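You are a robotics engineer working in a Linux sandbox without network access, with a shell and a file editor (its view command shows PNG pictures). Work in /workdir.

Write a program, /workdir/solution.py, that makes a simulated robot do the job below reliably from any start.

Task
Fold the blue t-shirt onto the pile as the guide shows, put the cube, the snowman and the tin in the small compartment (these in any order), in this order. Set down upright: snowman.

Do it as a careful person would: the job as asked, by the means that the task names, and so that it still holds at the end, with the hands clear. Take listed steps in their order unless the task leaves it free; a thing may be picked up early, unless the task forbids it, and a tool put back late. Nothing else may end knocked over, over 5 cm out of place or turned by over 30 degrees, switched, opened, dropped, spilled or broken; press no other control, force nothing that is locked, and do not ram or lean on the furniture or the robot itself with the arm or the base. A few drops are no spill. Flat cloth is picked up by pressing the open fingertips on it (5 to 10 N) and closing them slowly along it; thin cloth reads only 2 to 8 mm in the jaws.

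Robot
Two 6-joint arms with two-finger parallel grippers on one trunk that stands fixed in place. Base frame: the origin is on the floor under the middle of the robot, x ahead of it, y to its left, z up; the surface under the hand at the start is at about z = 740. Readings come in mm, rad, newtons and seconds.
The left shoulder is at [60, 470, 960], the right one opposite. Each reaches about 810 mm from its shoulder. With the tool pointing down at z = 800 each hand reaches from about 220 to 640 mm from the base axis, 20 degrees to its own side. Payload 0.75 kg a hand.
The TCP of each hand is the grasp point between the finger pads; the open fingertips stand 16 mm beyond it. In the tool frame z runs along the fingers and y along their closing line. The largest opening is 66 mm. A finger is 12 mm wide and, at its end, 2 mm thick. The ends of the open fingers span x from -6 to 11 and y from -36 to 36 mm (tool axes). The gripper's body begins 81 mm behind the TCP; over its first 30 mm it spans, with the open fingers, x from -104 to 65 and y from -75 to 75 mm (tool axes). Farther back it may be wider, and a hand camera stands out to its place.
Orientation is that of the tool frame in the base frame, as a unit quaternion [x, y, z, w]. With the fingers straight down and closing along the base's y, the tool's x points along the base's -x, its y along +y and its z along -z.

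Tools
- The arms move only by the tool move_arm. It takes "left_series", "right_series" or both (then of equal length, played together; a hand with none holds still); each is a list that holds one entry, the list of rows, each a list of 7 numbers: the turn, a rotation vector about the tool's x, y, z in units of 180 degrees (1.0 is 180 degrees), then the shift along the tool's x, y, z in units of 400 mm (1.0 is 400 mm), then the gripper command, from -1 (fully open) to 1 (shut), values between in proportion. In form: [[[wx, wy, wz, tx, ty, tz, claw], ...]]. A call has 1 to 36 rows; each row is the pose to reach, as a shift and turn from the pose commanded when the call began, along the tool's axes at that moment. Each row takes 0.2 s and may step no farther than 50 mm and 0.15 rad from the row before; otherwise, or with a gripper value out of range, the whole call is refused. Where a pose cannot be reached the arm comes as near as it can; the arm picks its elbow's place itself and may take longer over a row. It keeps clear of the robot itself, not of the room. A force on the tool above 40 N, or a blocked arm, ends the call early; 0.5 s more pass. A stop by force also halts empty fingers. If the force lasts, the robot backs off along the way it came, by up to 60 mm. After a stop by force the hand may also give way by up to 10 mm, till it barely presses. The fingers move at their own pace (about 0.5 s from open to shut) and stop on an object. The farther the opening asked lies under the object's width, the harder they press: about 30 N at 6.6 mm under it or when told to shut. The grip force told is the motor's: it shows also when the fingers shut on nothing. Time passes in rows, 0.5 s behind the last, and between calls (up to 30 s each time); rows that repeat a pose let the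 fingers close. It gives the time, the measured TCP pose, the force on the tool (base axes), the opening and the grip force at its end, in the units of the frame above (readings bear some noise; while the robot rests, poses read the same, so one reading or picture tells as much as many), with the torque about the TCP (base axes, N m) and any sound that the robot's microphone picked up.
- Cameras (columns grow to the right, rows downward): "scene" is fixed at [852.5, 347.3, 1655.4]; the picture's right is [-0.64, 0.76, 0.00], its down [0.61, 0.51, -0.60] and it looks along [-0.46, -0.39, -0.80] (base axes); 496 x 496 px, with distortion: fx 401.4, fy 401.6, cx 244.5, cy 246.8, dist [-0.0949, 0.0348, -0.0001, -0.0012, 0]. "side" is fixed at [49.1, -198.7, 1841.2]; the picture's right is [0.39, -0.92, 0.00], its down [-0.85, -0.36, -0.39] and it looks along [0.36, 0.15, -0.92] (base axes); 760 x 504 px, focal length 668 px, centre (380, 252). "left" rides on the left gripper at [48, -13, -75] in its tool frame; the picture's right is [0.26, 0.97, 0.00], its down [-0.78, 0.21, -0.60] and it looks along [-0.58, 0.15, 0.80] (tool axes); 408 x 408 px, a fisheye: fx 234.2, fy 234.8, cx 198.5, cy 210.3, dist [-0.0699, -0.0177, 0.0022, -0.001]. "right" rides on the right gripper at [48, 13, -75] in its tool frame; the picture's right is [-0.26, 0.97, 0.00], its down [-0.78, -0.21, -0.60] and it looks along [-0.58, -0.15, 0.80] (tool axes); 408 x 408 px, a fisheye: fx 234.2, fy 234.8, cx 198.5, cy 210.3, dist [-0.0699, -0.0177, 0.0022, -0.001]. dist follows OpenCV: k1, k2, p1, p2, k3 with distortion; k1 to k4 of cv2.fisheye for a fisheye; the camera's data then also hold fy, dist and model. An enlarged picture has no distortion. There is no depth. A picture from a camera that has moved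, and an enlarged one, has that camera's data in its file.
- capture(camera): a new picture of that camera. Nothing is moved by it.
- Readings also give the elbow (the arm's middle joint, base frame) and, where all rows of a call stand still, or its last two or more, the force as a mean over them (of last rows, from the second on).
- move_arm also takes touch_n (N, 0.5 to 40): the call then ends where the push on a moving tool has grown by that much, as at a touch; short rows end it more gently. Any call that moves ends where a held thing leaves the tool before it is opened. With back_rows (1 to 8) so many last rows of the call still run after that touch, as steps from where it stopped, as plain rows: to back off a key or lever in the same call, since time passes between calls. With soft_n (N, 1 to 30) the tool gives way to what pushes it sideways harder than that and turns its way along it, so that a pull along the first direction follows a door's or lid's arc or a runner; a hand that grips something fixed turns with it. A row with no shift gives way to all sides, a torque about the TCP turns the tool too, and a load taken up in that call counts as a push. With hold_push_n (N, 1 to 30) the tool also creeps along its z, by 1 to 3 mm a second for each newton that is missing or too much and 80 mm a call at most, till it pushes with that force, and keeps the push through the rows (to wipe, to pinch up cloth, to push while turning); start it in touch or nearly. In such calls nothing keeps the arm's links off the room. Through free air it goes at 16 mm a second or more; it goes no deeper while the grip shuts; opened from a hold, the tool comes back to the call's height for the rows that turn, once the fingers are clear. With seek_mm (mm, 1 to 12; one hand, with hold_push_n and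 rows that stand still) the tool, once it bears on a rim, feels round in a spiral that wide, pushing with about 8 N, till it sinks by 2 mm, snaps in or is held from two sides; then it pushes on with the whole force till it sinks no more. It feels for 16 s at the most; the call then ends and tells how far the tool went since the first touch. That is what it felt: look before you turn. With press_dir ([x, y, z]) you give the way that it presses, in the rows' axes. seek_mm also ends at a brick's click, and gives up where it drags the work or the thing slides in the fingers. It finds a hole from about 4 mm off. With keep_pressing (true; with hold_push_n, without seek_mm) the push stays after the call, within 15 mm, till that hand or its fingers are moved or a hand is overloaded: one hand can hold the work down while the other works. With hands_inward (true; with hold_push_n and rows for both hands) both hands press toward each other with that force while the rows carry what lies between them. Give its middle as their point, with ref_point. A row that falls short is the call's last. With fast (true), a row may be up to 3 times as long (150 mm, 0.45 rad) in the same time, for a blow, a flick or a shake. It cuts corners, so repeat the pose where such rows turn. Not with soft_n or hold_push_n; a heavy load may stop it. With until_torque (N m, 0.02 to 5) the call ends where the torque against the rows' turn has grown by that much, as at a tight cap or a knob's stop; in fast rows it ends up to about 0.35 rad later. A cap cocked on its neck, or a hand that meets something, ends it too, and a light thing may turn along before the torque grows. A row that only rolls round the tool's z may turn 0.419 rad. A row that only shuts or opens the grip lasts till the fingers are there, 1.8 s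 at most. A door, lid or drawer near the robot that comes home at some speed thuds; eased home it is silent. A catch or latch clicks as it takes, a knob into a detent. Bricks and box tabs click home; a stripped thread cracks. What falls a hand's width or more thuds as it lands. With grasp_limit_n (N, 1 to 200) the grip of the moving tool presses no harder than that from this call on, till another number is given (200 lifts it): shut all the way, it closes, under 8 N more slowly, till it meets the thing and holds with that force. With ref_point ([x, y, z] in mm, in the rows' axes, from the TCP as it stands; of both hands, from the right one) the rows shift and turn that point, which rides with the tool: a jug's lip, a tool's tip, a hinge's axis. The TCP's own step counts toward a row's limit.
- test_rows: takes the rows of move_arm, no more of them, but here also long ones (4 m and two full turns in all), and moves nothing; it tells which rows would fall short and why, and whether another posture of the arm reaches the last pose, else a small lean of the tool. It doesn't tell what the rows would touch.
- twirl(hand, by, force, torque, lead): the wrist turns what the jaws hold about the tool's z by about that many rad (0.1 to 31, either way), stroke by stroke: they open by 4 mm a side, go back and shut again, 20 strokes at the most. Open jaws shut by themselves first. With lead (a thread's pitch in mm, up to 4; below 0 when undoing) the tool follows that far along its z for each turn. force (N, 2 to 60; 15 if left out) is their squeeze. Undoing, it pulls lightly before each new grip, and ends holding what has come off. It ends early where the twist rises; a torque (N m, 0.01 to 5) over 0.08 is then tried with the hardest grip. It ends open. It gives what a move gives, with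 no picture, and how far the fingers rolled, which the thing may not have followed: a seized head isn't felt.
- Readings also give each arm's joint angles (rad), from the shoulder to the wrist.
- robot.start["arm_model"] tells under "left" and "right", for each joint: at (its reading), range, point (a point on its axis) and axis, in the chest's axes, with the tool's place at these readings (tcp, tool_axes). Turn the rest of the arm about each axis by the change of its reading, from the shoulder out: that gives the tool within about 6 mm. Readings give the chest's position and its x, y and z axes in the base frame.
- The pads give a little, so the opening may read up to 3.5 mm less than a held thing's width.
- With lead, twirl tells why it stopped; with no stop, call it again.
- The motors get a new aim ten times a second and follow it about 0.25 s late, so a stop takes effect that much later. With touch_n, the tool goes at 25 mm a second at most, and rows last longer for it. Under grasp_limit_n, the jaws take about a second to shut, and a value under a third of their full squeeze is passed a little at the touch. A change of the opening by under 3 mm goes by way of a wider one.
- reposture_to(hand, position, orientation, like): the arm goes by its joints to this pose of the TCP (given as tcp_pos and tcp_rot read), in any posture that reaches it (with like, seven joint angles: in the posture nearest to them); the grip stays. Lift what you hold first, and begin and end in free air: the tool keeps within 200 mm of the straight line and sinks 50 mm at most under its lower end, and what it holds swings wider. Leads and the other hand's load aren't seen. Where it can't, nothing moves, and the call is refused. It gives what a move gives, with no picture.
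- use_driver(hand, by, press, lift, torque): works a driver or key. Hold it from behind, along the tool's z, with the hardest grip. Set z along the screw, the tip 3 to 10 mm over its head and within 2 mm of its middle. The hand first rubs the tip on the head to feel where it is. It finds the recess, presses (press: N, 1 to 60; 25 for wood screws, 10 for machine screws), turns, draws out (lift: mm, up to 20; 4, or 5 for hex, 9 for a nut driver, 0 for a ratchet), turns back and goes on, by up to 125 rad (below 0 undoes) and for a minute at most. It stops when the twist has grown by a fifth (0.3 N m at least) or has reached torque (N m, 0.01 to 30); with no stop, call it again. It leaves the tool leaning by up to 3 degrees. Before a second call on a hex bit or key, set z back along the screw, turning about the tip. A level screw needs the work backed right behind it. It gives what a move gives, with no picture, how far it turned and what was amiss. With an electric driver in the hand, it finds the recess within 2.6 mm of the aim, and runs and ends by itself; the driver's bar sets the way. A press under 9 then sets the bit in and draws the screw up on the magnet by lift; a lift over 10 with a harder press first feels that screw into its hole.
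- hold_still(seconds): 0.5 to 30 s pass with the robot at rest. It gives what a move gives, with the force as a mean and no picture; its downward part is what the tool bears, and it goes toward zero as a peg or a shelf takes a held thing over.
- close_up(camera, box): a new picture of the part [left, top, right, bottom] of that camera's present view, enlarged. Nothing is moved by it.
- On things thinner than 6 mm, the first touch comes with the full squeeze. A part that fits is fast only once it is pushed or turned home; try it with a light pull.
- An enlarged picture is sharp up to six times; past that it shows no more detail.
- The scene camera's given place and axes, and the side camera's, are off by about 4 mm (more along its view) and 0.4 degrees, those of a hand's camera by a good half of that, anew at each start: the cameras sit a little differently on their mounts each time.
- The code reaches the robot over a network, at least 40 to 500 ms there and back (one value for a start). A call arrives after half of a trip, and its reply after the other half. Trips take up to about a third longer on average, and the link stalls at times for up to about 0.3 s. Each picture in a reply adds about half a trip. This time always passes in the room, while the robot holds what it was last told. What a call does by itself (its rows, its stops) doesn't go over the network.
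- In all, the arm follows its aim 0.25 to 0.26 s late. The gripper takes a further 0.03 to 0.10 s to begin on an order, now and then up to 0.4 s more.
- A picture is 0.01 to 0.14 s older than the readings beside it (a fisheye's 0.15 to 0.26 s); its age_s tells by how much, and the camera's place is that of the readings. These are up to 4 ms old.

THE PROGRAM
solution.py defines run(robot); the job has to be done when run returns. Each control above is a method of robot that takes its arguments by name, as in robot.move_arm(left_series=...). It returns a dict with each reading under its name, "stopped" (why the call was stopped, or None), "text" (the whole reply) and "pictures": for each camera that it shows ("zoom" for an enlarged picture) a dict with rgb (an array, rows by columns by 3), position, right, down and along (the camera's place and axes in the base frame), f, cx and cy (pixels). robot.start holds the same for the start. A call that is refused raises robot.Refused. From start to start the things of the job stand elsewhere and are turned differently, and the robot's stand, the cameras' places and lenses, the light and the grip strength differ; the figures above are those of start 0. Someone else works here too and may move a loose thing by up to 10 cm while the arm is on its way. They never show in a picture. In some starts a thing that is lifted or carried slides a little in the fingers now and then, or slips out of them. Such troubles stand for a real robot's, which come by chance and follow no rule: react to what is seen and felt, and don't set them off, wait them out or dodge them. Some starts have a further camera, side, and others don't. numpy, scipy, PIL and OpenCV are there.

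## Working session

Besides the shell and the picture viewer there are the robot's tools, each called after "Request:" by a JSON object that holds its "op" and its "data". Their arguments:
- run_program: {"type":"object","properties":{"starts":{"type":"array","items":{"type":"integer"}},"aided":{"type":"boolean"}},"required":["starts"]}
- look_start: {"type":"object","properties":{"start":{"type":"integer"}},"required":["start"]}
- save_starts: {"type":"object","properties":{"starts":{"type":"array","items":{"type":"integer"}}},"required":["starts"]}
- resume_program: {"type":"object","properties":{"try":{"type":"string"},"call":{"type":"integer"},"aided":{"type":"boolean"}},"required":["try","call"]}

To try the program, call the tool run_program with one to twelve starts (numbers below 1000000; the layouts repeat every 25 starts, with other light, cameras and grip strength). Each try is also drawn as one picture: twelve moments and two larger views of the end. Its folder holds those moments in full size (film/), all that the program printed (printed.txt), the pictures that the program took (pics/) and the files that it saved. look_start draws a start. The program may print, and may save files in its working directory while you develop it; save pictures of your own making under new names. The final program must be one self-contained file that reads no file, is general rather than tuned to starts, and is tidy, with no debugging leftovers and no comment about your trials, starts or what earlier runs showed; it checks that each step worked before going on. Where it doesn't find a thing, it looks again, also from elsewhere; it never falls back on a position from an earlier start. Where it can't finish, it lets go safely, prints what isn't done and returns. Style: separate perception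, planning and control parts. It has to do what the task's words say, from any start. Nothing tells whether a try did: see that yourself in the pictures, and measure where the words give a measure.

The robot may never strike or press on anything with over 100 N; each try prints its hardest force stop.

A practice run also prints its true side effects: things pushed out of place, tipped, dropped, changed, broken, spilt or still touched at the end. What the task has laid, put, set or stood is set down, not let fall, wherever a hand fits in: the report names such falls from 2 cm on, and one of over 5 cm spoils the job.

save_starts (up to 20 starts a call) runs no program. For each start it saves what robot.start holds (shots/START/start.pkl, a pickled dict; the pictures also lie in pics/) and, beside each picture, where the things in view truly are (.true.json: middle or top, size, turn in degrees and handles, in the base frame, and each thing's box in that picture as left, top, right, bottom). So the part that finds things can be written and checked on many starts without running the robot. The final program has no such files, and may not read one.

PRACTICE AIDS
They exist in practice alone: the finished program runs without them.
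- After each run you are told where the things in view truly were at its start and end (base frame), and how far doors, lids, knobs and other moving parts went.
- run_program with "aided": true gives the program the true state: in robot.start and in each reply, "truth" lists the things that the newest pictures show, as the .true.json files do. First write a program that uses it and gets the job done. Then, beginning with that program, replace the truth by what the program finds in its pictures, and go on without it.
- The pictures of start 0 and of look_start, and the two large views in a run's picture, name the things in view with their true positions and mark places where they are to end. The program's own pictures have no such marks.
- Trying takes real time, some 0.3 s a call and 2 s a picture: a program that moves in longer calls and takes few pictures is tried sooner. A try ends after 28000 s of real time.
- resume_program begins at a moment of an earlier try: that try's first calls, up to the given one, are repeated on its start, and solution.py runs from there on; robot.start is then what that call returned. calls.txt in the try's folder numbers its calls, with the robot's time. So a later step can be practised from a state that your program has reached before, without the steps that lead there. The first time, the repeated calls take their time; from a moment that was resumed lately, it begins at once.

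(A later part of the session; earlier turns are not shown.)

View /workdir/tmp/ov0.png

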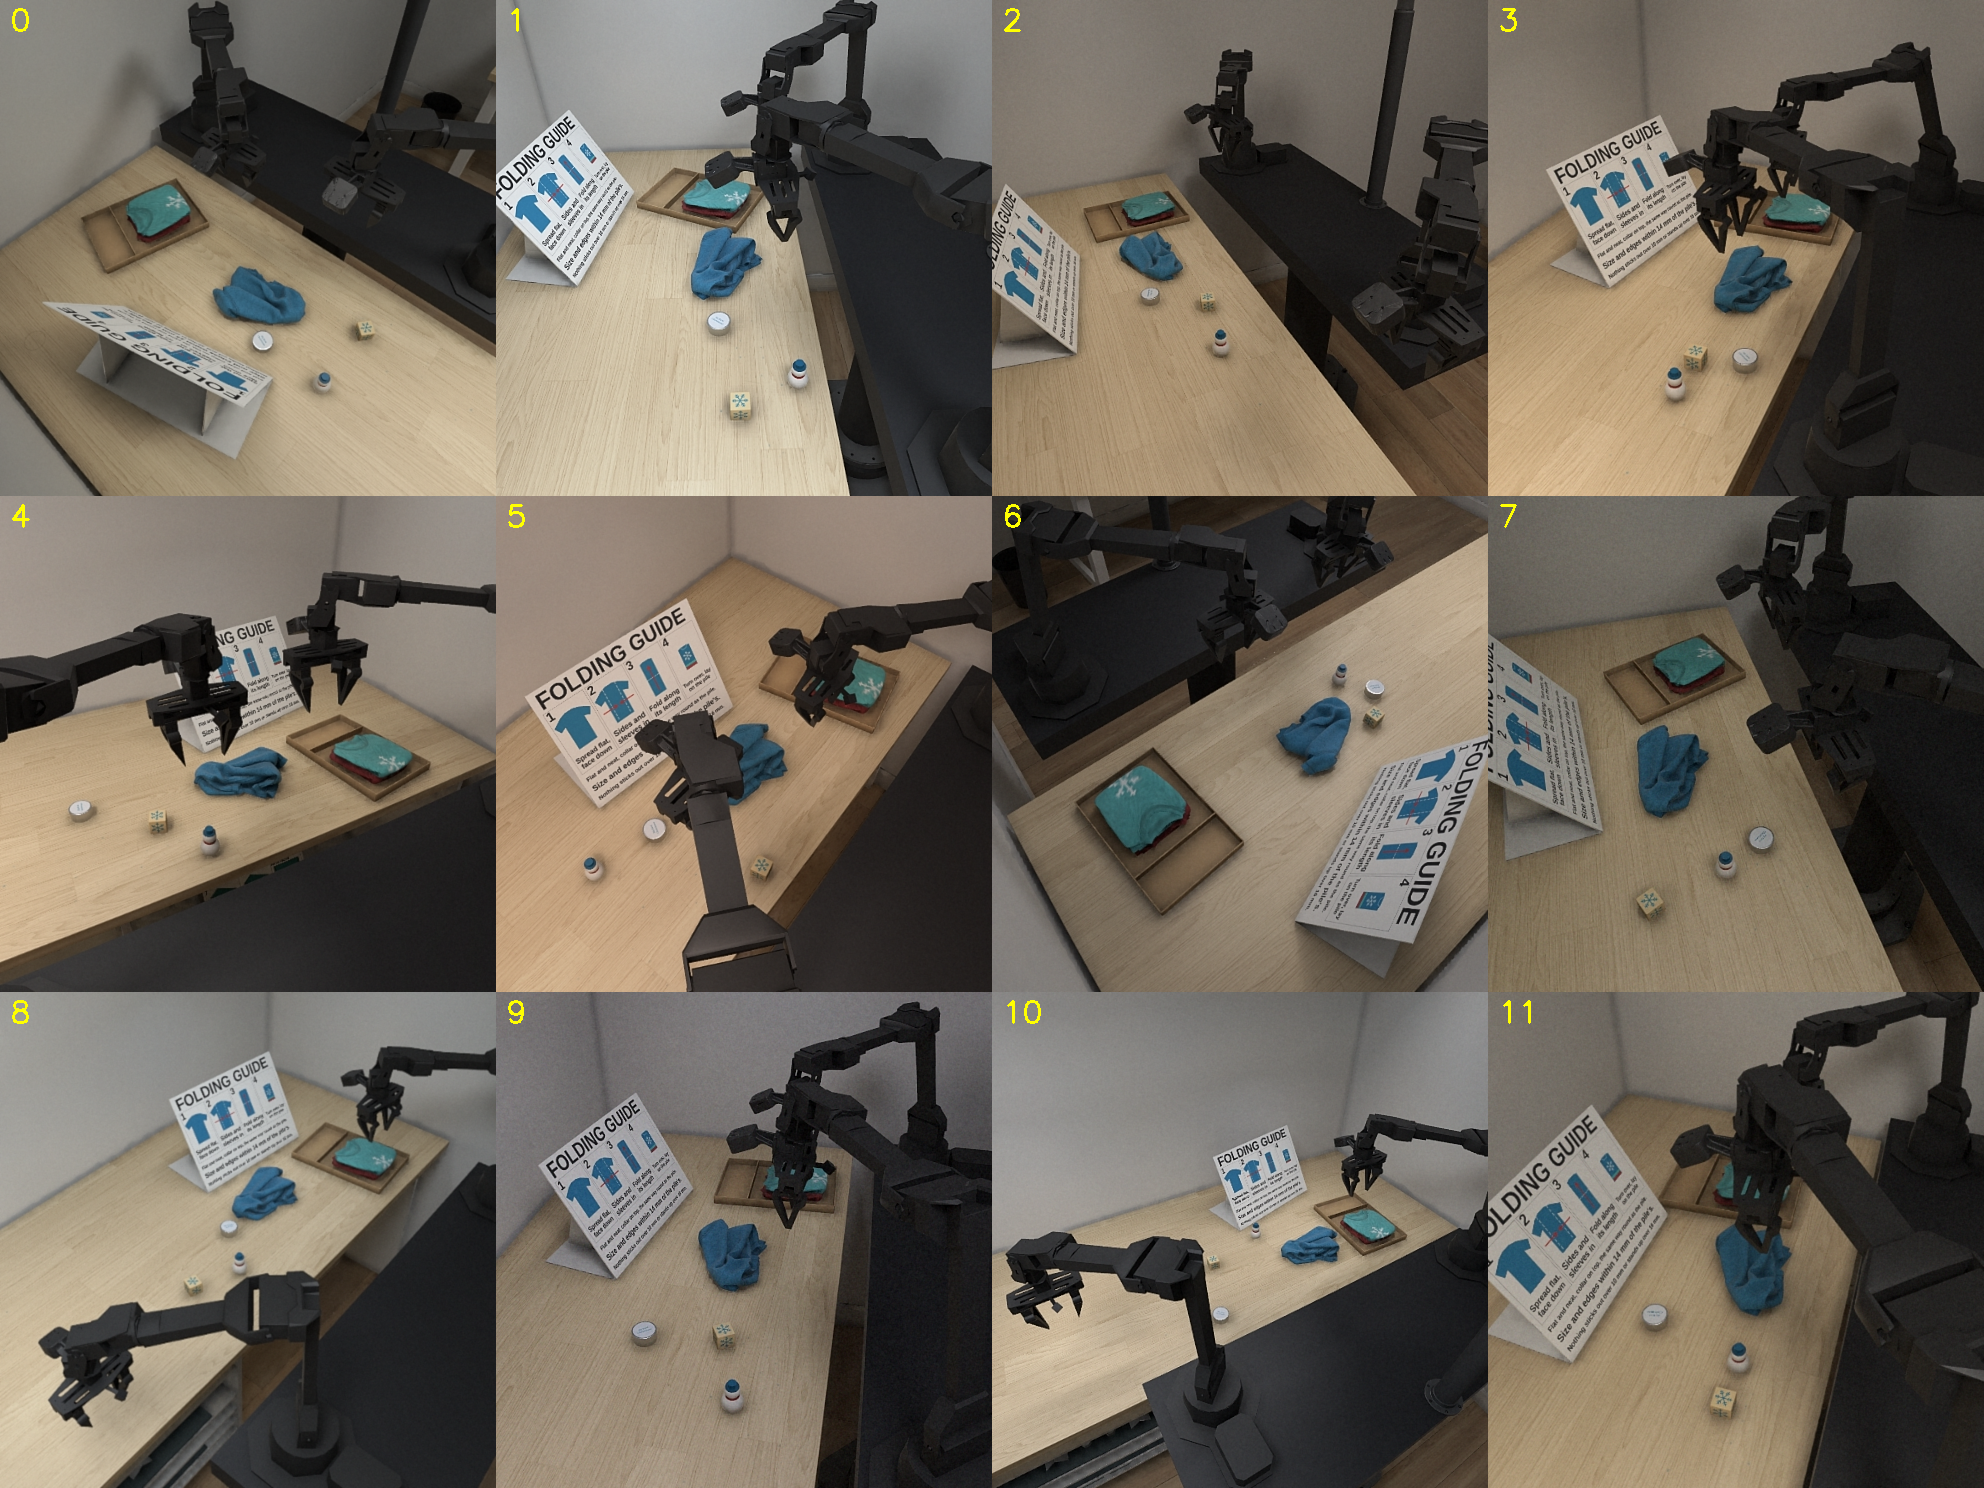

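View /workdir/tmp/ov12.png

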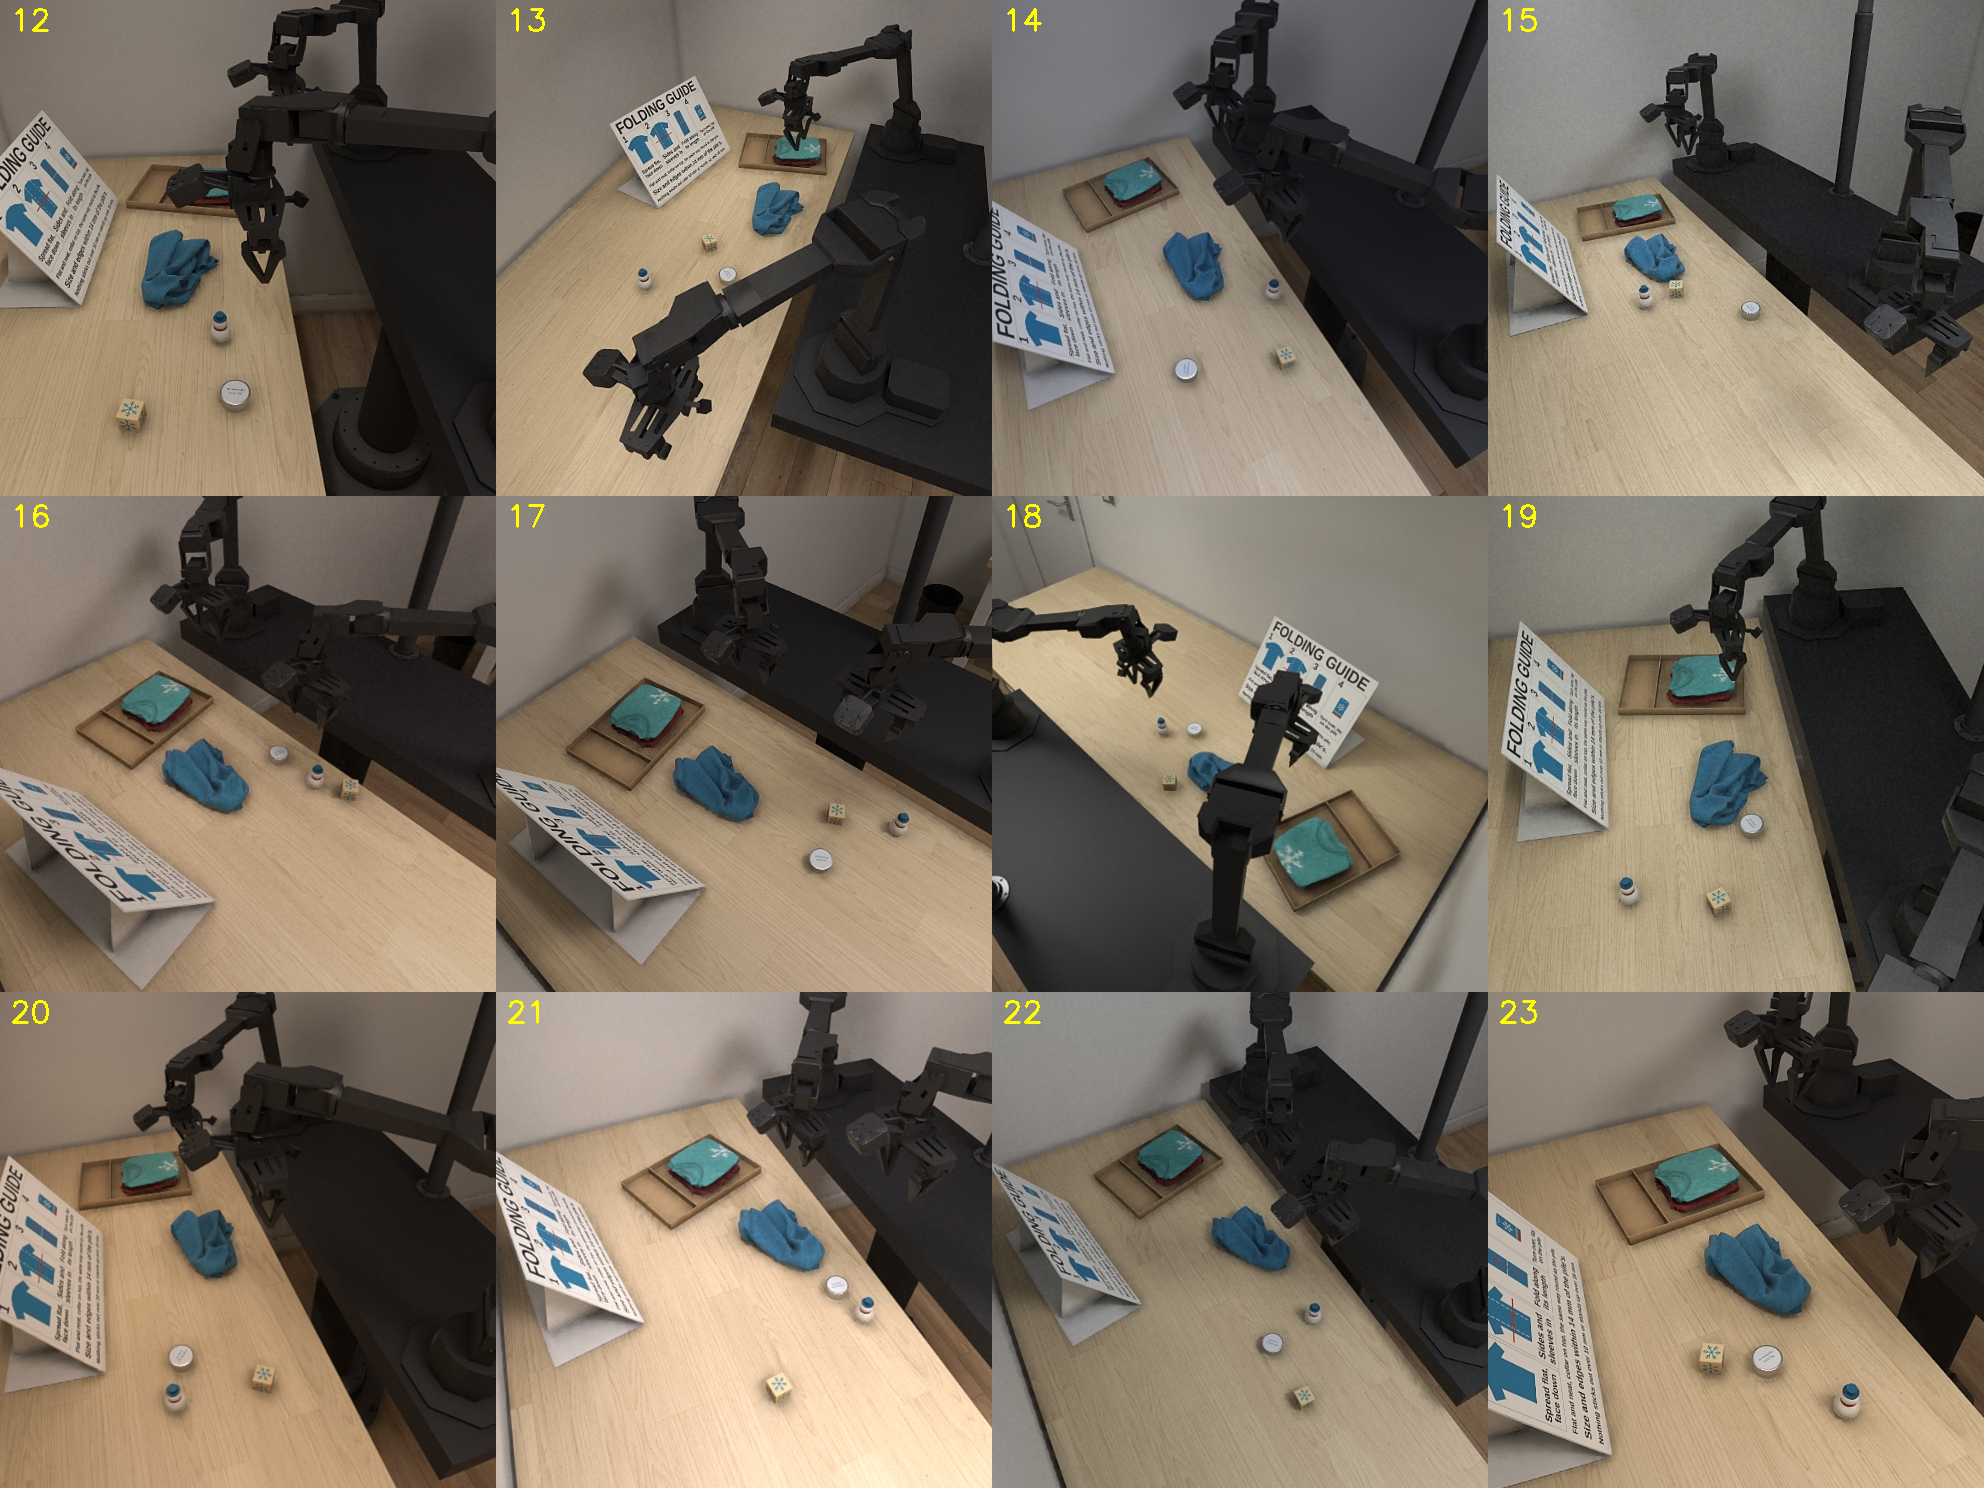

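```bash
cd /workdir; cat > dev/heap.py <<'E'
import json, numpy as np, glob
for s in range(25):
    T={}
    for f in glob.glob(f'shots/{s}/pics/*.true.json'):
        for t in json.load(open(f))['things']: T[t['name']]=t
    t=T['blue baby t-shirt']; c=np.array(t['centre']); n=np.array(t['neck'])-c
    a=np.arctan2(n[1],n[0]); R=np.array([[np.cos(a),np.sin(a),0],[-np.sin(a),np.cos(a),0],[0,0,1]])
    print(s,round(np.degrees(a)),np.round(R@n), np.round((np.array(t['own_corners'])-c)@R.T).astype(int).tolist())
E
python3 dev/heap.py
cat > solution.py <<'E'
import numpy as np, time
def run(robot):
    print([a for a in dir(robot) if not a.startswith('__')])
    r=robot.close_up(camera='side',box=[290,0,570,200]); print(r['text']); print({k:(v.shape if k=='rgb' else v) for k,v in r['pictures']['zoom'].items()})
    r=robot.close_up(camera='scene',box=[200,240,320,360]); print({k:(v.shape if k=='rgb' else v) for k,v in r['pictures']['zoom'].items()})
    r=robot.close_up(camera='scene',box=[70,160,220,290])
    r=robot.close_up(camera='right',box=[0,100,180,280]); print({k:(v.shape if k=='rgb' else v) for k,v in r['pictures']['zoom'].items()})
    r=robot.capture(camera='right'); print(r['text'], list(r['pictures']))
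    r=robot.move_arm(left_series=[[[0,0,0,0,0,-0.05,-1]]]); print(r['text'], list(r['pictures']), list(r))
    print(r.get('truth'))
    r=robot.test_rows(left_series=[[[0,0,0,-1.5,0,0,-1]]]); print(r)
E
```

```text
0 108 [ 70.   0. -18.] [[16, 46, -19], [16, 15, -18], [24, 65, -17], [-50, -36, -19]]
1 66 [ 70.   0. -18.] [[17, 46, -19], [17, 14, -18], [24, 65, -17], [-51, -36, -19]]
2 99 [ 70.  -0. -18.] [[16, 46, -19], [16, 14, -18], [24, 65, -17], [-50, -37, -19]]
3 82 [ 70.   0. -18.] [[18, 46, -19], [16, 14, -18], [25, 65, -17], [-50, -36, -19]]
4 68 [ 69.  -0. -18.] [[17, 47, -19], [16, 14, -18], [23, 65, -17], [-51, -36, -19]]
5 85 [ 69.  -0. -18.] [[17, 47, -19], [16, 14, -18], [24, 65, -17], [-51, -36, -19]]
6 103 [ 70.  -0. -18.] [[16, 47, -19], [16, 15, -18], [24, 65, -17], [-50, -35, -19]]
7 70 [ 69.   0. -18.] [[17, 47, -19], [16, 14, -18], [24, 65, -17], [-50, -37, -19]]
8 87 [ 70.  -0. -18.] [[17, 46, -19], [16, 15, -18], [24, 65, -17], [-51, -35, -19]]
9 102 [ 70.  -0. -18.] [[16, 47, -19], [16, 15, -18], [25, 65, -17], [-52, -35, -19]]
10 76 [ 69.  -0. -18.] [[16, 46, -19], [16, 14, -18], [23, 65, -17], [-51, -37, -19]]
11 108 [ 69.  -0. -18.] [[17, 46, -19], [16, 15, -18], [24, 65, -17], [-51, -36, -19]]
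12 73 [ 70.  -0. -18.] [[17, 47, -19], [17, 14, -18], [24, 66, -17], [-51, -35, -19]]
13 88 [ 70.   0. -18.] [[17, 47, -19], [16, 15, -18], [24, 65, -17], [-50, -36, -19]]
14 81 [ 70.  -0. -18.] [[17, 46, -19], [17, 15, -18], [25, 65, -17], [-50, -35, -19]]
15 89 [ 70.   0. -18.] [[17, 46, -19], [17, 14, -18], [24, 65, -17], [-50, -36, -19]]
16 88 [ 70.   0. -18.] [[17, 46, -19], [17, 14, -18], [24, 65, -17], [-50, -35, -19]]
17 82 [ 69.  -0. -18.] [[16, 46, -19], [16, 14, -18], [23, 65, -17], [-51, -37, -19]]
18 88 [ 70.   0. -18.] [[17, 46, -19], [17, 14, -18], [24, 65, -17], [-50, -36, -19]]
19 60 [ 69.  -0. -18.] [[17, 46, -19], [16, 14, -18], [24, 65, -17], [-51, -36, -19]]
20 88 [ 70.   0. -18.] [[17, 46, -19], [17, 14, -18], [24, 65, -17], [-50, -36, -19]]
21 105 [ 69.  -0. -18.] [[17, 46, -19], [16, 14, -18], [24, 65, -17], [-50, -36, -19]]
22 106 [ 70.   0. -18.] [[17, 46, -19], [16, 14, -18], [25, 65, -17], [-51, -36, -19]]
23 98 [ 70.   0. -18.] [[17, 46, -19], [16, 14, -18], [24, 65, -17], [-51, -36, -19]]
24 81 [ 70.  -0. -18.] [[17, 46, -19], [16, 15, -18], [24, 65, -17], [-51, -35, -19]]
```

Request:
{"op": "run_program", "data": {"starts": [0], "aided": true}}

```text
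start 0: the program ran to its end; ended at 2 s after 7 calls; force stops 0; side effects: none; picture: runs/003_start0/film.png
truly, at the start (base frame, mm): blue baby t-shirt middle [438.0, 39.0, 760.0], its own corners (two of the hem, then the upper outer ends) [[389.0, 40.0, 741.0], [419.0, 50.0, 742.0], [369.0, 41.0, 743.0], [488.0, 3.0, 741.0]], the middle of its top edge [416.0, 105.0, 742.0], 28% lying open; cube middle [342.0, 300.0, 758.0], turned 49.0 degrees; small compartment top [565.0, -412.0, 744.0], turned -108.0 degrees; snowman middle [516.0, 293.0, 771.0], turned -76.0 degrees; tin middle [523.0, 126.0, 752.0], turned 71.0 degrees; folded teal baby t-shirt middle [409.0, -367.0, 774.0], turned -106.0 degrees; folded red baby t-shirt middle [417.0, -374.0, 754.0], turned -109.0 degrees; brown gift hamper middle [456.0, -377.0, 752.0], turned -108.0 degrees; folding guide middle [718.0, 19.0, 873.0], turned -76.0 degrees
truly, at the end (base frame, mm): blue baby t-shirt middle [438.0, 39.0, 760.0], its own corners (two of the hem, then the upper outer ends) [[389.0, 40.0, 741.0], [419.0, 50.0, 742.0], [369.0, 41.0, 743.0], [488.0, 3.0, 741.0]], the middle of its top edge [416.0, 105.0, 742.0], 28% lying open; cube middle [342.0, 300.0, 758.0], turned 49.0 degrees; small compartment top [565.0, -412.0, 744.0], turned -108.0 degrees; snowman middle [516.0, 293.0, 771.0], turned -76.0 degrees; tin middle [523.0, 126.0, 752.0], turned 71.0 degrees; folded teal baby t-shirt middle [409.0, -367.0, 774.0], turned -106.0 degrees; folded red baby t-shirt middle [417.0, -374.0, 754.0], turned -109.0 degrees; brown gift hamper middle [456.0, -377.0, 752.0], turned -108.0 degrees; folding guide middle [718.0, 19.0, 873.0], turned -76.0 degrees
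, 'size': [50.0, 50.0, 24.0], 'yaw': 71.0, 'tilt': 0, 'foot_top_z': [740.0, 764.0]}, {'name': 'folded teal baby t-shirt', 'centre': [409.0, -367.0, 774.0], 'size': [163.0, 178.0, 20.0], 'yaw': -106.0, 'tilt': 0, 'foot_top_z': [764.0, 784.0]}, {'name': 'folded red baby t-shirt', 'centre': [417.0, -374.0, 754.0], 'size': [163.0, 178.0, 20.0], 'yaw': -109.0, 'tilt': 0, 'foot_top_z': [742.0, 766.0]}, {'name': 'brown gift hamper', 'centre': [456.0, -377.0, 752.0], 'size': [220.0, 320.0, 24.0], 'yaw': -108.0, 'tilt': 0, 'foot_top_z': [740.0, 764.0]}, {'name': 'folding guide', 'centre': [718.0, 19.0, 873.0], 'size': [420.0, 193.0, 265.0], 'yaw': -76.0, 'tilt': 0, 'foot_top_z': [740.0, 1005.0]}]
{'stopped': None, 'text': 'left hand would fall short: row 1 (row 1: the arm is stretched; short by 434.0 mm and 0.0 rad; no clear posture reaches the last pose from here)', 'left hand would fall short': 'row 1 (row 1: the arm is stretched; short by 434.0 mm and 0.0 rad; no clear posture reaches the last pose from here)', 'truth': [{'name': 'blue baby t-shirt', 'centre': [438.0, 39.0, 760.0], 'corners': [[373.0, 142.0, 761.0], [377.0, -41.0, 742.0], [506.0, -51.0, 762.0], [429.0, 155.0, 751.0]], 'top_z': 795.0, 'own_corners': [[389.0, 40.0, 741.0], [419.0, 50.0, 742.0], [369.0, 41.0, 743.0], [488.0, 3.0, 741.0]], 'lies_open': 0.28, 'neck': [416.0, 105.0, 742.0]}, {'name': 'cube', 'centre': [342.0, 300.0, 758.0], 'size': [36.0, 36.0, 36.0], 'yaw': 49.0, 'tilt': 0, 'foot_top_z': [740.0, 776.0]}, {'name': 'small compartment', 'top': [565.0, -412.0, 744.0], 'size': [208.0, 82.0], 'yaw': -108.0}, {'name': 'snowman', 'centre': [516.0, 293.0, 771.0], 'size': [40.0, 40.0, 62.0], 'yaw': -76.0, 'tilt': 0, 'foot_top_z': [740.0, 802.0]}, {'name': 'tin', 'centre': [523.0, 126.0, 752.0], 'size': [50.0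, 50.0, 24.0], 'yaw': 71.0, 'tilt': 0, 'foot_top_z': [740.0, 764.0]}, {'name': 'folded teal baby t-shirt', 'centre': [409.0, -367.0, 774.0], 'size': [163.0, 178.0, 20.0], 'yaw': -106.0, 'tilt': 0, 'foot_top_z': [764.0, 784.0]}, {'name': 'folded red baby t-shirt', 'centre': [417.0, -374.0, 754.0], 'size': [163.0, 178.0, 20.0], 'yaw': -109.0, 'tilt': 0, 'foot_top_z': [742.0, 766.0]}, {'name': 'brown gift hamper', 'centre': [456.0, -377.0, 752.0], 'size': [220.0, 320.0, 24.0], 'yaw': -108.0, 'tilt': 0, 'foot_top_z': [740.0, 764.0]}, {'name': 'folding guide', 'centre': [718.0, 19.0, 873.0], 'size': [420.0, 193.0, 265.0], 'yaw': -76.0, 'tilt': 0, 'foot_top_z': [740.0, 1005.0]}], 'pictures': {}}
```

```bash
cd /workdir; ls -R runs | head -50; cut -c1-700 runs/003_start0/printed.txt; cat runs/003_start0/calls.txt
```

```text
runs:
003_start0

runs/003_start0:
calls.txt
film
film.png
pics
printed.txt
solution.py

runs/003_start0/film:
00_0s.png
01_0s.png
02_0s.png
03_0s.png
04_0s.png
05_0s.png
06_2s.png
07_2s.png
08_2s.png
09_2s.png
10_2s.png
11_2s.png

runs/003_start0/pics:
000_left.json
000_left.png
000_right.json
000_right.png
000_scene.json
000_scene.png
000_side.json
000_side.png
001_zoom.json
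001_zoom.png
002_zoom.json
002_zoom.png
003_zoom.json
003_zoom.png
004_zoom.json
004_zoom.png
005_right.json
005_right.png
['Refused', '_answer', '_n', 'start']
2.52 times; it has an f, cx and cy of its own
{'position': array([  49.1, -198.7, 1841.2]), 'right': array([ 0.3909, -0.9204,  0.    ]), 'down': array([-0.8485, -0.3604, -0.3876]), 'along': array([ 0.3568,  0.1515, -0.9218]), 'f': 1684.3, 'cx': 254.0, 'cy': 635.0, 'age_s': 0.045, 'rgb': (504, 760, 3)}
{'position': array([ 852.5,  347.3, 1655.4]), 'right': array([-0.6446,  0.7646,  0.    ]), 'down': array([ 0.6104,  0.5146, -0.6022]), 'along': array([-0.4604, -0.3882, -0.7983]), 'f': 1642.4, 'cx': 183.4, 'cy': 27.8, 'age_s': 0.023, 'rgb': (496, 496, 3)}
{'position': array([ 286.6,  -97.9, 1081.2]), 'right': array([ 0.251 ,  0.9678, -0.015 ]), 'down': array([ 0.7836, -0.194 ,  0.5902]), 'along': array([ 0.5683, -0.1599, -0.8071]), 'f': 260.7, 'cx': 428.5, 'cy': 258.6, 'age_s': 0.181, 'rgb': (408, 408, 3)}
taken ['right']
time_s: 1.5
left_tcp_pos: [307.5, 175.3, 1078.1]
left_tcp_rot: [0.002, 1.0, 0.01, -0.008]
left_wrist_force: [-3.3, 3.3, -3.5]
left_ft_torque: [-0.03, 0.0, 0.0]
left_opening: 65.9
left_grasp_force: 0.1
left_joint angles: [0.873, 0.106, 0.0, 1.379, 0.0, 1.682, 0.867]
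left_elbow: [119.0, 400.2, 1251.9]
right_tcp_pos: [334.4, -110.5, 1006.6]
right_tcp_rot: [-0.003, 1.0, -0.006, -0.006]
right_wrist_force: [1.8, 2.6, 1.6]
right_ft_torque: [-0.03, -0.02, 0.02]
right_opening: 65.9
right_grasp_force: 0.1
right_joint angles: [0.918, 0.34, 0.0, 1.286, 0.003, 1.534, 0.911]
right_elbow: [155.0, -346.0, 1223.0]
left joints allow a turn about the tool's z of: [3.84, -2.094]
chest position: [0.0, -0.0, 960.1]
chest axes: [[1.0, 0.0, 0.0], [0.0, 1.0, 0.0], [0.0, 0.0, 1.0]] [] ['stopped', 'text', 'time_s', 'left_tcp_pos', 'left_tcp_rot', 'left_wrist_force', 'left_ft_torque', 'left_opening', 'left_grasp_force', 'left_joint angles', 'left_elbow', 'right_tcp_pos', 'right_tcp_rot', 'right_wrist_force', 'right_ft_torque', 'right_opening', 'right_grasp_force', 'right_joint angles', 'right_elbow', "left joints allow a turn about the tool's z of", 'chest position', 'chest axes', 'truth', 'pictures']
[{'name': 'blue baby t-shirt', 'centre': [438.0, 39.0, 760.0], 'corners': [[373.0, 142.0, 761.0], [377.0, -41.0, 742.0], [506.0, -51.0, 762.0], [429.0, 155.0, 751.0]], 'top_z': 795.0, 'own_corners': [[389.0, 40.0, 741.0], [419.0, 50.0, 742.0], [369.0, 41.0, 743.0], [488.0, 3.0, 741.0]], 'lies_open': 0.28, 'neck': [416.0, 105.0, 742.0]}, {'name': 'cube', 'centre': [342.0, 300.0, 758.0], 'size': [36.0, 36.0, 36.0], 'yaw': 49.0, 'tilt': 0, 'foot_top_z': [740.0, 776.0]}, {'name': 'small compartment', 'top': [565.0, -412.0, 744.0], 'size': [208.0, 82.0], 'yaw': -108.0}, {'name': 'snowman', 'centre': [516.0, 293.0, 771.0], 'size': [40.0, 40.0, 62.0], 'yaw': -76.0, 'tilt': 0, 'foot_top_z': [740.0, 
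{'stopped': None, 'text': 'left hand would fall short: row 1 (row 1: the arm is stretched; short by 434.0 mm and 0.0 rad; no clear posture reaches the last pose from here)', 'left hand would fall short': 'row 1 (row 1: the arm is stretched; short by 434.0 mm and 0.0 rad; no clear posture reaches the last pose from here)', 'truth': [{'name': 'blue baby t-shirt', 'centre': [438.0, 39.0, 760.0], 'corners': [[373.0, 142.0, 761.0], [377.0, -41.0, 742.0], [506.0, -51.0, 762.0], [429.0, 155.0, 751.0]], 'top_z': 795.0, 'own_corners': [[389.0, 40.0, 741.0], [419.0, 50.0, 742.0], [369.0, 41.0, 743.0], [488.0, 3.0, 741.0]], 'lies_open': 0.28, 'neck': [416.0, 105.0, 742.0]}, {'name': 'cube', 'centre': [
1 0.1 s close_up
2 0.2 s close_up
3 0.4 s close_up
4 0.5 s close_up
5 0.6 s capture
6 1.5 s move_arm
7 1.6 s test_rows
```

View /workdir/runs/003_start0/film.png

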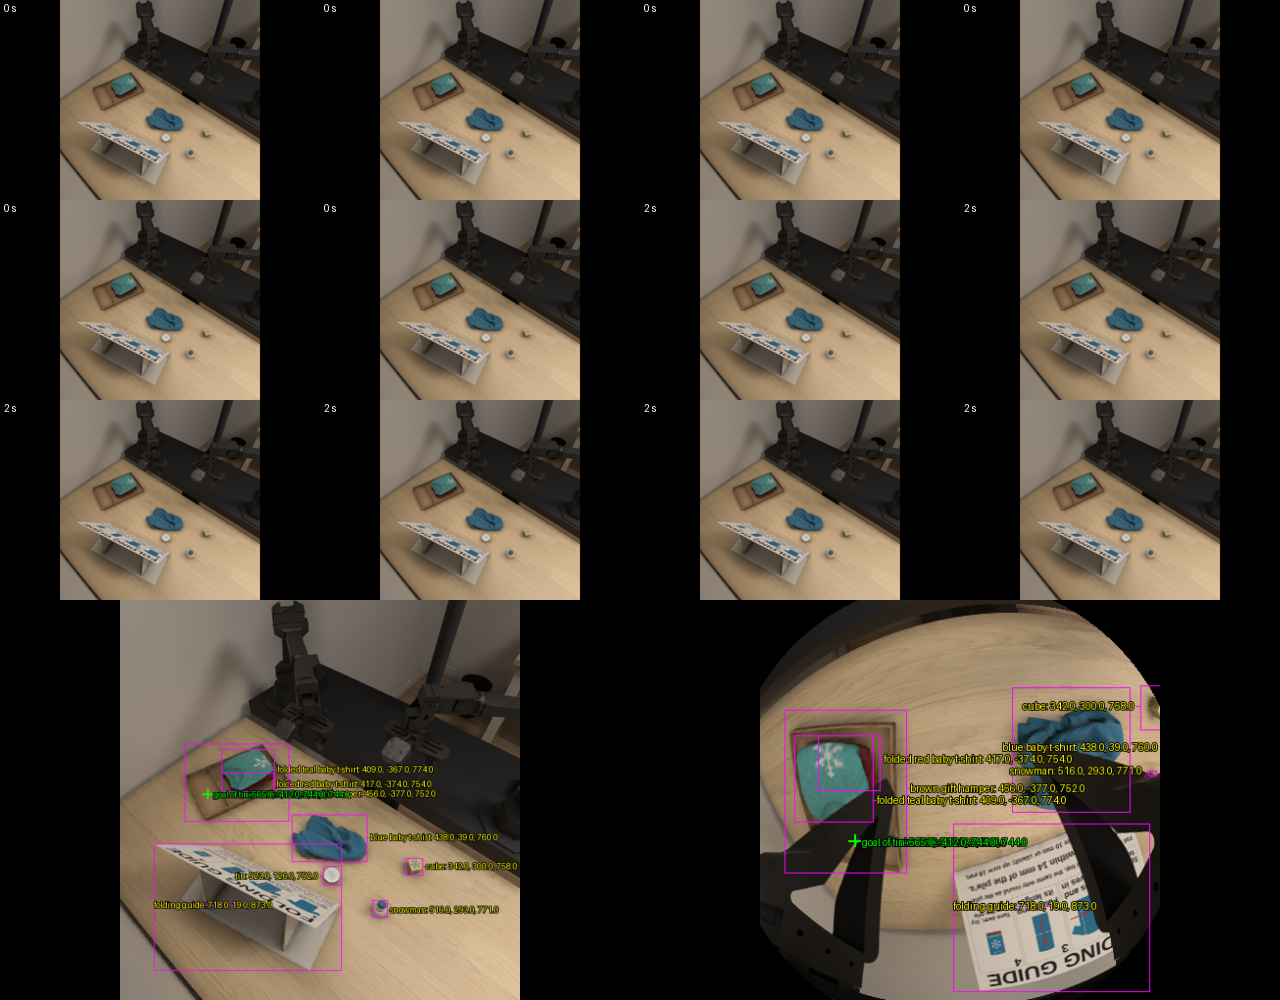

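View /workdir/runs/003_start0/pics/001_zoom.png

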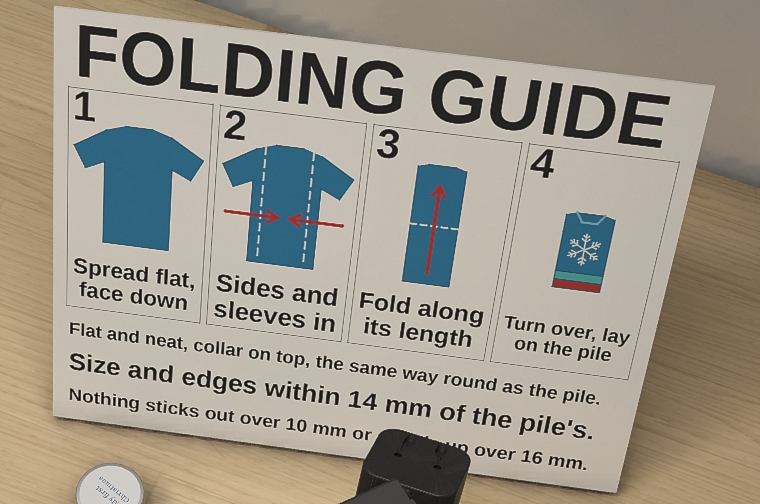

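View /workdir/runs/003_start0/pics/002_zoom.png

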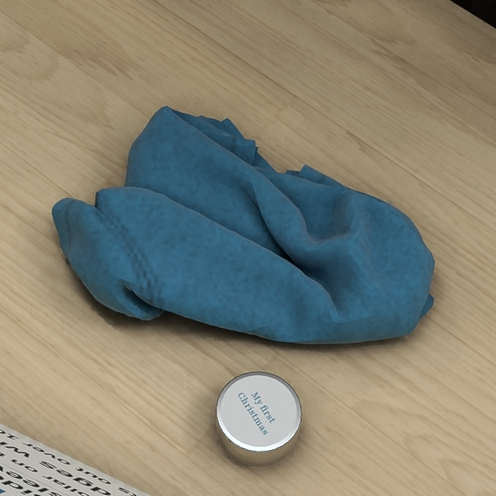

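View /workdir/runs/003_start0/pics/003_zoom.png

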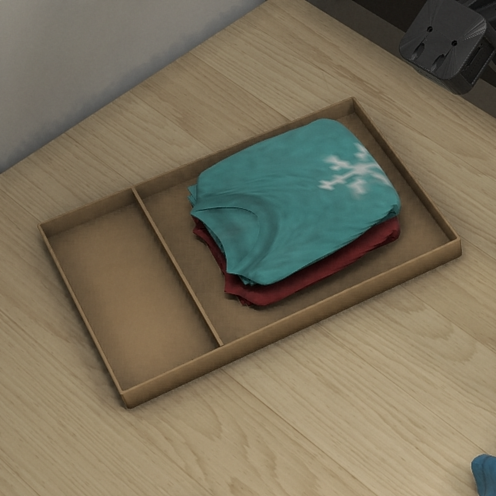

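```bash
cd /workdir
cat > dev/lib0.py <<'E'
import numpy as np, time, cv2, json, pickle
from scipy.spatial.transform import Rotation as Rot, Slerp
DOWN=np.diag([-1.,1.,-1.])
def Rz(a): return Rot.from_euler('z',a,degrees=True).as_matrix()
def ori(yaw=0,pitch=0,roll=0):
    # pitch>0: fingers lean toward heading yaw
    return Rz(yaw)@Rot.from_euler('y',-pitch,degrees=True).as_matrix()@Rot.from_euler('x',roll,degrees=True).as_matrix()@DOWN
def claw(mm): return float(np.clip(1-2*mm/66,-1,1))
class Bot:
    def __init__(s,robot,cmd=None):
        s.r=robot; s.last=robot.start; s.p={}; s.R={}; s.g={}; s.t0=time.time()
        for h in ('left','right'):
            if cmd: s.p[h],s.R[h],s.g[h]=np.array(cmd[h][0]),Rot.from_quat(cmd[h][1]).as_matrix(),cmd[h][2]
            else: s.p[h],s.R[h]=s.read(h); s.g[h]=66.
    def state(s): return {h:(np.round(s.p[h],2).tolist(),np.round(Rot.from_matrix(s.R[h]).as_quat(),5).tolist(),s.g[h]) for h in s.p}
    def read(s,h): return np.array(s.last[h+'_tcp_pos']),Rot.from_quat(s.last[h+'_tcp_rot']).as_matrix()
    def log(s,h,tag=''):
        p,R=s.read(h); e=np.degrees(Rot.from_matrix(R@s.R[h].T).as_rotvec())
        print(f"{tag} t={s.last['time_s']} real={time.time()-s.t0:.0f} {h} cmd={np.round(s.p[h],1)} d={np.round(p-s.p[h],1)} rot={np.round(e,1)} F={s.last[h+'_wrist_force']} open={s.last[h+'_opening']} gf={s.last[h+'_grasp_force']} {s.last['stopped'] or ''}")
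    def jump(s,h,p,R):
        s.last=s.r.reposture_to(hand=h,position=list(map(float,p)),orientation=Rot.from_matrix(R).as_quat().tolist(),like=s.last[h+'_joint angles'])
        s.p[h]=np.array(p,float); s.R[h]=R
    def play(s,paths,**kw):
        n=max(len(v) for v in paths.values())
        paths={h:list(v)+[v[-1]]*(n-len(v)) for h,v in paths.items()}
        for i in range(0,n,36):
            a={}
            for h,v in paths.items():
                a[h+'_series']=[[list(map(float,[*(Rot.from_matrix(s.R[h].T@R).as_rotvec()/np.pi),*(s.R[h].T@(p-s.p[h])/400),claw(g)])) for p,R,g in v[i:i+36]]]
            s.last=s.r.move_arm(**a,**kw)
            for h,v in paths.items(): s.p[h],s.R[h],s.g[h]=v[i:i+36][-1]
            if s.last['stopped']: print('STOP',s.last['text']); break
            if 'short' in s.last['text']: print('SHORT',[l for l in s.last['text'].split('\n') if 'short' in l])
    def go(s,step=40,turn=0.14,n=None,**way):
        kw={k:way.pop(k) for k in list(way) if k not in('left','right')}
        way={h:(w if isinstance(w,list) else [w]) for h,w in way.items()}
        cur={h:(s.p[h],s.R[h],s.g[h]) for h in way}; paths={h:[] for h in way}
        for k in range(max(len(w) for w in way.values())):
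            nxt={}; m=n or 1
            for h,w in way.items():
                t=w[min(k,len(w)-1)]; t=tuple(t)+(None,)*(3-len(t))
                nxt[h]=(cur[h][0] if t[0] is None else np.array(t[0],float),cur[h][1] if t[1] is None else t[1],cur[h][2] if t[2] is None else t[2])
                m=max(m,int(np.ceil(np.linalg.norm(nxt[h][0]-cur[h][0])/step)),int(np.ceil(Rot.from_matrix(cur[h][1].T@nxt[h][1]).magnitude()/turn)))
            for h in way:
                a,b=cur[h],nxt[h]; w=Rot.from_matrix(a[1].T@b[1]).as_rotvec()
                paths[h]+=[(a[0]+(b[0]-a[0])*u,a[1]@Rot.from_rotvec(w*u).as_matrix(),a[2]+(b[2]-a[2])*u) for u in np.arange(1,m+1)/m]
            cur=nxt
        s.play(paths,**kw)
    def shot(s,cam):
        r=s.r.capture(camera=cam); s.truth=r.get('truth'); return r['pictures'][cam]
    def zoom(s,cam,c,rad):
        P=s.r.start['pictures'][cam] if cam in s.r.start.get('pictures',{}) else s.cams[cam]
        c=np.array(c,float); u=project(P,c[None])[0]; k=P['f']*rad/np.linalg.norm(c-P['position']); H,W=P['rgb'].shape[:2] if 'rgb' in P else P['shape']
        box=[max(0,u[0]-k),max(0,u[1]-k),min(W,u[0]+k),min(H,u[1]+k)]
        r=s.r.close_up(camera=cam,box=[int(b) for b in box]); s.truth=r.get('truth'); return r['pictures']['zoom']
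    def shirt(s):
        return [t for t in s.truth if 'blue' in t['name']][0]
def project(P,X):
    A=np.array([P['right'],P['down'],P['along']]); c=(np.asarray(X,float)-P['position'])@A.T
    x=c[...,0]/c[...,2]; y=c[...,1]/c[...,2]; m=P.get('model')
    if m=='radial':
        k1,k2,p1,p2,k3=P['dist']; r2=x*x+y*y; k=1+r2*(k1+r2*(k2+r2*k3))
        x,y=x*k+2*p1*x*y+p2*(r2+2*x*x),y*k+p1*(r2+2*y*y)+2*p2*x*y
    elif m=='fisheye':
        r=np.hypot(c[...,0],c[...,1])+1e-9; t=np.arctan2(r,c[...,2]); t2=t*t; k=P['dist']
        d=t*(1+t2*(k[0]+t2*(k[1]+t2*(k[2]+t2*k[3])))); x=c[...,0]/r*d; y=c[...,1]/r*d
    return np.stack([P['f']*x+P['cx'],P.get('fy',P['f'])*y+P['cy']],-1)
E
cat > dev/e1.py <<'E'
def run(robot):
    b=Bot(robot)
    b.jump('left',[330,330,950],ori(0)); b.log('left')
    b.jump('right',[380,-100,950],ori(0)); b.log('right')
    b.zoom('side',[438,39,760],180); b.log('right','pic')
    b.go(right=([430,-15,900],ori(60,0))); b.log('right')
    b.shot('right')
    b.go(right=([430,-15,790],)); b.log('right')
    for z in (770,760,755,750,745):
        b.go(right=([430,-15,z],)); b.log('right')
    b.go(right=(None,None,0),n=8); b.log('right')
    b.go(right=([400,-50,900],),step=25); b.log('right')
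    b.zoom('scene',[400,0,850],250); print(b.shirt())
    b.go(right=([350,-50,1150],),step=25); b.log('right')
    b.zoom('scene',[350,-50,950],300); print(b.shirt()); b.log('right')
    print(b.state())
E
cat dev/lib0.py dev/e1.py > solution.py
```

```text
(no output)
```

Request:
{"op": "run_program", "data": {"starts": [0], "aided": true}}

```text
start 0: the program ran to its end; ended at 18 s after 16 calls; force stops 0; side effects: gt tee is still touched; picture: runs/004_start0/film.png
truly, at the start (base frame, mm): blue baby t-shirt middle [438.0, 39.0, 760.0], its own corners (two of the hem, then the upper outer ends) [[389.0, 40.0, 741.0], [419.0, 50.0, 742.0], [369.0, 41.0, 743.0], [488.0, 3.0, 741.0]], the middle of its top edge [416.0, 105.0, 742.0], 28% lying open; cube middle [342.0, 300.0, 758.0], turned 49.0 degrees; small compartment top [565.0, -412.0, 744.0], turned -108.0 degrees; snowman middle [516.0, 293.0, 771.0], turned -76.0 degrees; tin middle [523.0, 126.0, 752.0], turned 71.0 degrees; folded teal baby t-shirt middle [409.0, -367.0, 774.0], turned -106.0 degrees; folded red baby t-shirt middle [417.0, -374.0, 754.0], turned -109.0 degrees; brown gift hamper middle [456.0, -377.0, 752.0], turned -108.0 degrees; folding guide middle [718.0, 19.0, 873.0], turned -76.0 degrees
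truly, at the end (base frame, mm): blue baby t-shirt middle [383.0, -30.0, 998.0], its own corners (two of the hem, then the upper outer ends) [[390.0, -50.0, 976.0], [374.0, -12.0, 1018.0], [391.0, -71.0, 895.0], [428.0, -86.0, 896.0]], the middle of its top edge [377.0, 52.0, 914.0], 16% lying open; cube middle [342.0, 300.0, 758.0], turned 49.0 degrees; small compartment top [565.0, -412.0, 744.0], turned -108.0 degrees; snowman middle [516.0, 293.0, 771.0], turned -76.0 degrees; tin middle [523.0, 126.0, 752.0], turned 71.0 degrees; folded teal baby t-shirt middle [409.0, -367.0, 774.0], turned -106.0 degrees; folding guide middle [718.0, 19.0, 873.0], turned -76.0 degrees; folded red baby t-shirt middle [417.0, -374.0, 754.0], turned -109.0 degrees
 -3.9 -8.2] rot=[-1.3  1.3 -0.3] F=[-4.8, -5.3, -0.8] open=65.9 gf=0.1 
pic t=2.5 real=3 right cmd=[ 380. -100.  950.] d=[-3.6 -3.9 -8.2] rot=[-1.3  1.3 -0.3] F=[-4.8, -5.3, -0.8] open=65.9 gf=0.1 
 t=4.9 real=5 right cmd=[430. -15. 900.] d=[  0.4  -4.2 -10.3] rot=[-1.   0.8 -0.7] F=[-5.2, -7.1, 0.4] open=65.9 gf=0.1 
 t=6.2 real=7 right cmd=[430. -15. 790.] d=[ 0.4 -2.2 -4.8] rot=[-0.6  0.3 -0.3] F=[1.3, 0.8, 1.2] open=65.9 gf=0.1 
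 t=7.0 real=13 right cmd=[430. -15. 770.] d=[-0.4 -2.7 -5.8] rot=[-0.8  0.5 -0.1] F=[0.6, 0.0, 1.2] open=65.9 gf=0.0 
 t=7.8 real=18 right cmd=[430. -15. 760.] d=[ 0.1 -2.1 -0.5] rot=[-0.5  0.2 -0.1] F=[-0.5, -1.4, 7.7] open=65.9 gf=0.0 
 t=8.6 real=24 right cmd=[430. -15. 755.] d=[ 0.1 -2.1  4. ] rot=[-0.5  0.2 -0.1] F=[-6.2, -7.6, 13.2] open=65.9 gf=0.1 
 t=9.5 real=30 right cmd=[430. -15. 750.] d=[ 1.  -0.2  8.8] rot=[-0.1  0.1  0. ] F=[-5.4, -7.3, 17.1] open=65.9 gf=0.1 
 t=10.3 real=35 right cmd=[430. -15. 745.] d=[ 1.7  1.4 13.6] rot=[ 0.4 -0.  -0.1] F=[-4.2, -6.3, 19.8] open=65.9 gf=0.1 
 t=13.1 real=60 right cmd=[430. -15. 745.] d=[-6.1 12.8 15. ] rot=[ 1.4 -0.3  0.9] F=[-6.3, -4.6, 18.0] open=7.6 gf=20.8 
 t=15.1 real=83 right cmd=[400. -50. 900.] d=[ -1.4  -1.7 -21.4] rot=[-1.7  1.4  0.2] F=[6.1, 7.7, -0.9] open=6.8 gf=19.0 
{'name': 'blue baby t-shirt', 'centre': [418.0, -18.0, 821.0], 'corners': [[349.0, 30.0, 749.0], [453.0, -96.0, 839.0], [511.0, -19.0, 752.0], [387.0, 101.0, 742.0]], 'top_z': 914.0, 'own_corners': [[412.0, -41.0, 792.0], [404.0, -6.0, 838.0], [374.0, -48.0, 741.0], [469.0, -25.0, 741.0]], 'lies_open': 0.22, 'neck': [421.0, 82.0, 745.0]}
SHORT ['right hand out of reach, approached as far as the arm can: row 8 (row 8: the arm is stretched; short by 6.0 mm and 0.0 rad)']
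 t=17.6 real=110 right cmd=[ 350.  -50. 1150.] d=[ 15.9  -1.4 -87.6] rot=[-1.6  1.1  0.2] F=[-0.1, -1.6, -1.1] open=6.8 gf=18.4 
{'name': 'blue baby t-shirt', 'centre': [382.0, -31.0, 998.0], 'corners': [[328.0, 7.0, 947.0], [343.0, -90.0, 1024.0], [420.0, -117.0, 961.0], [386.0, 68.0, 914.0]], 'top_z': 1097.0, 'own_corners': [[392.0, -51.0, 977.0], [375.0, -13.0, 1017.0], [395.0, -71.0, 896.0], [419.0, -90.0, 897.0]], 'lies_open': 0.15, 'neck': [372.0, 47.0, 913.0]}
 t=17.6 real=112 right cmd=[ 350.  -50. 1150.] d=[ 15.9  -1.4 -87.6] rot=[-1.6  1.1  0.2] F=[-0.1, -1.6, -1.1] open=6.8 gf=18.4 
{'left': ([330.0, 330.0, 950.0], [0.0, 1.0, 0.0, 0.0], 66.0), 'right': ([350.0, -50.0, 1150.0], [-0.5, 0.86603, 0.0, 0.0], np.float64(0.0))}
```

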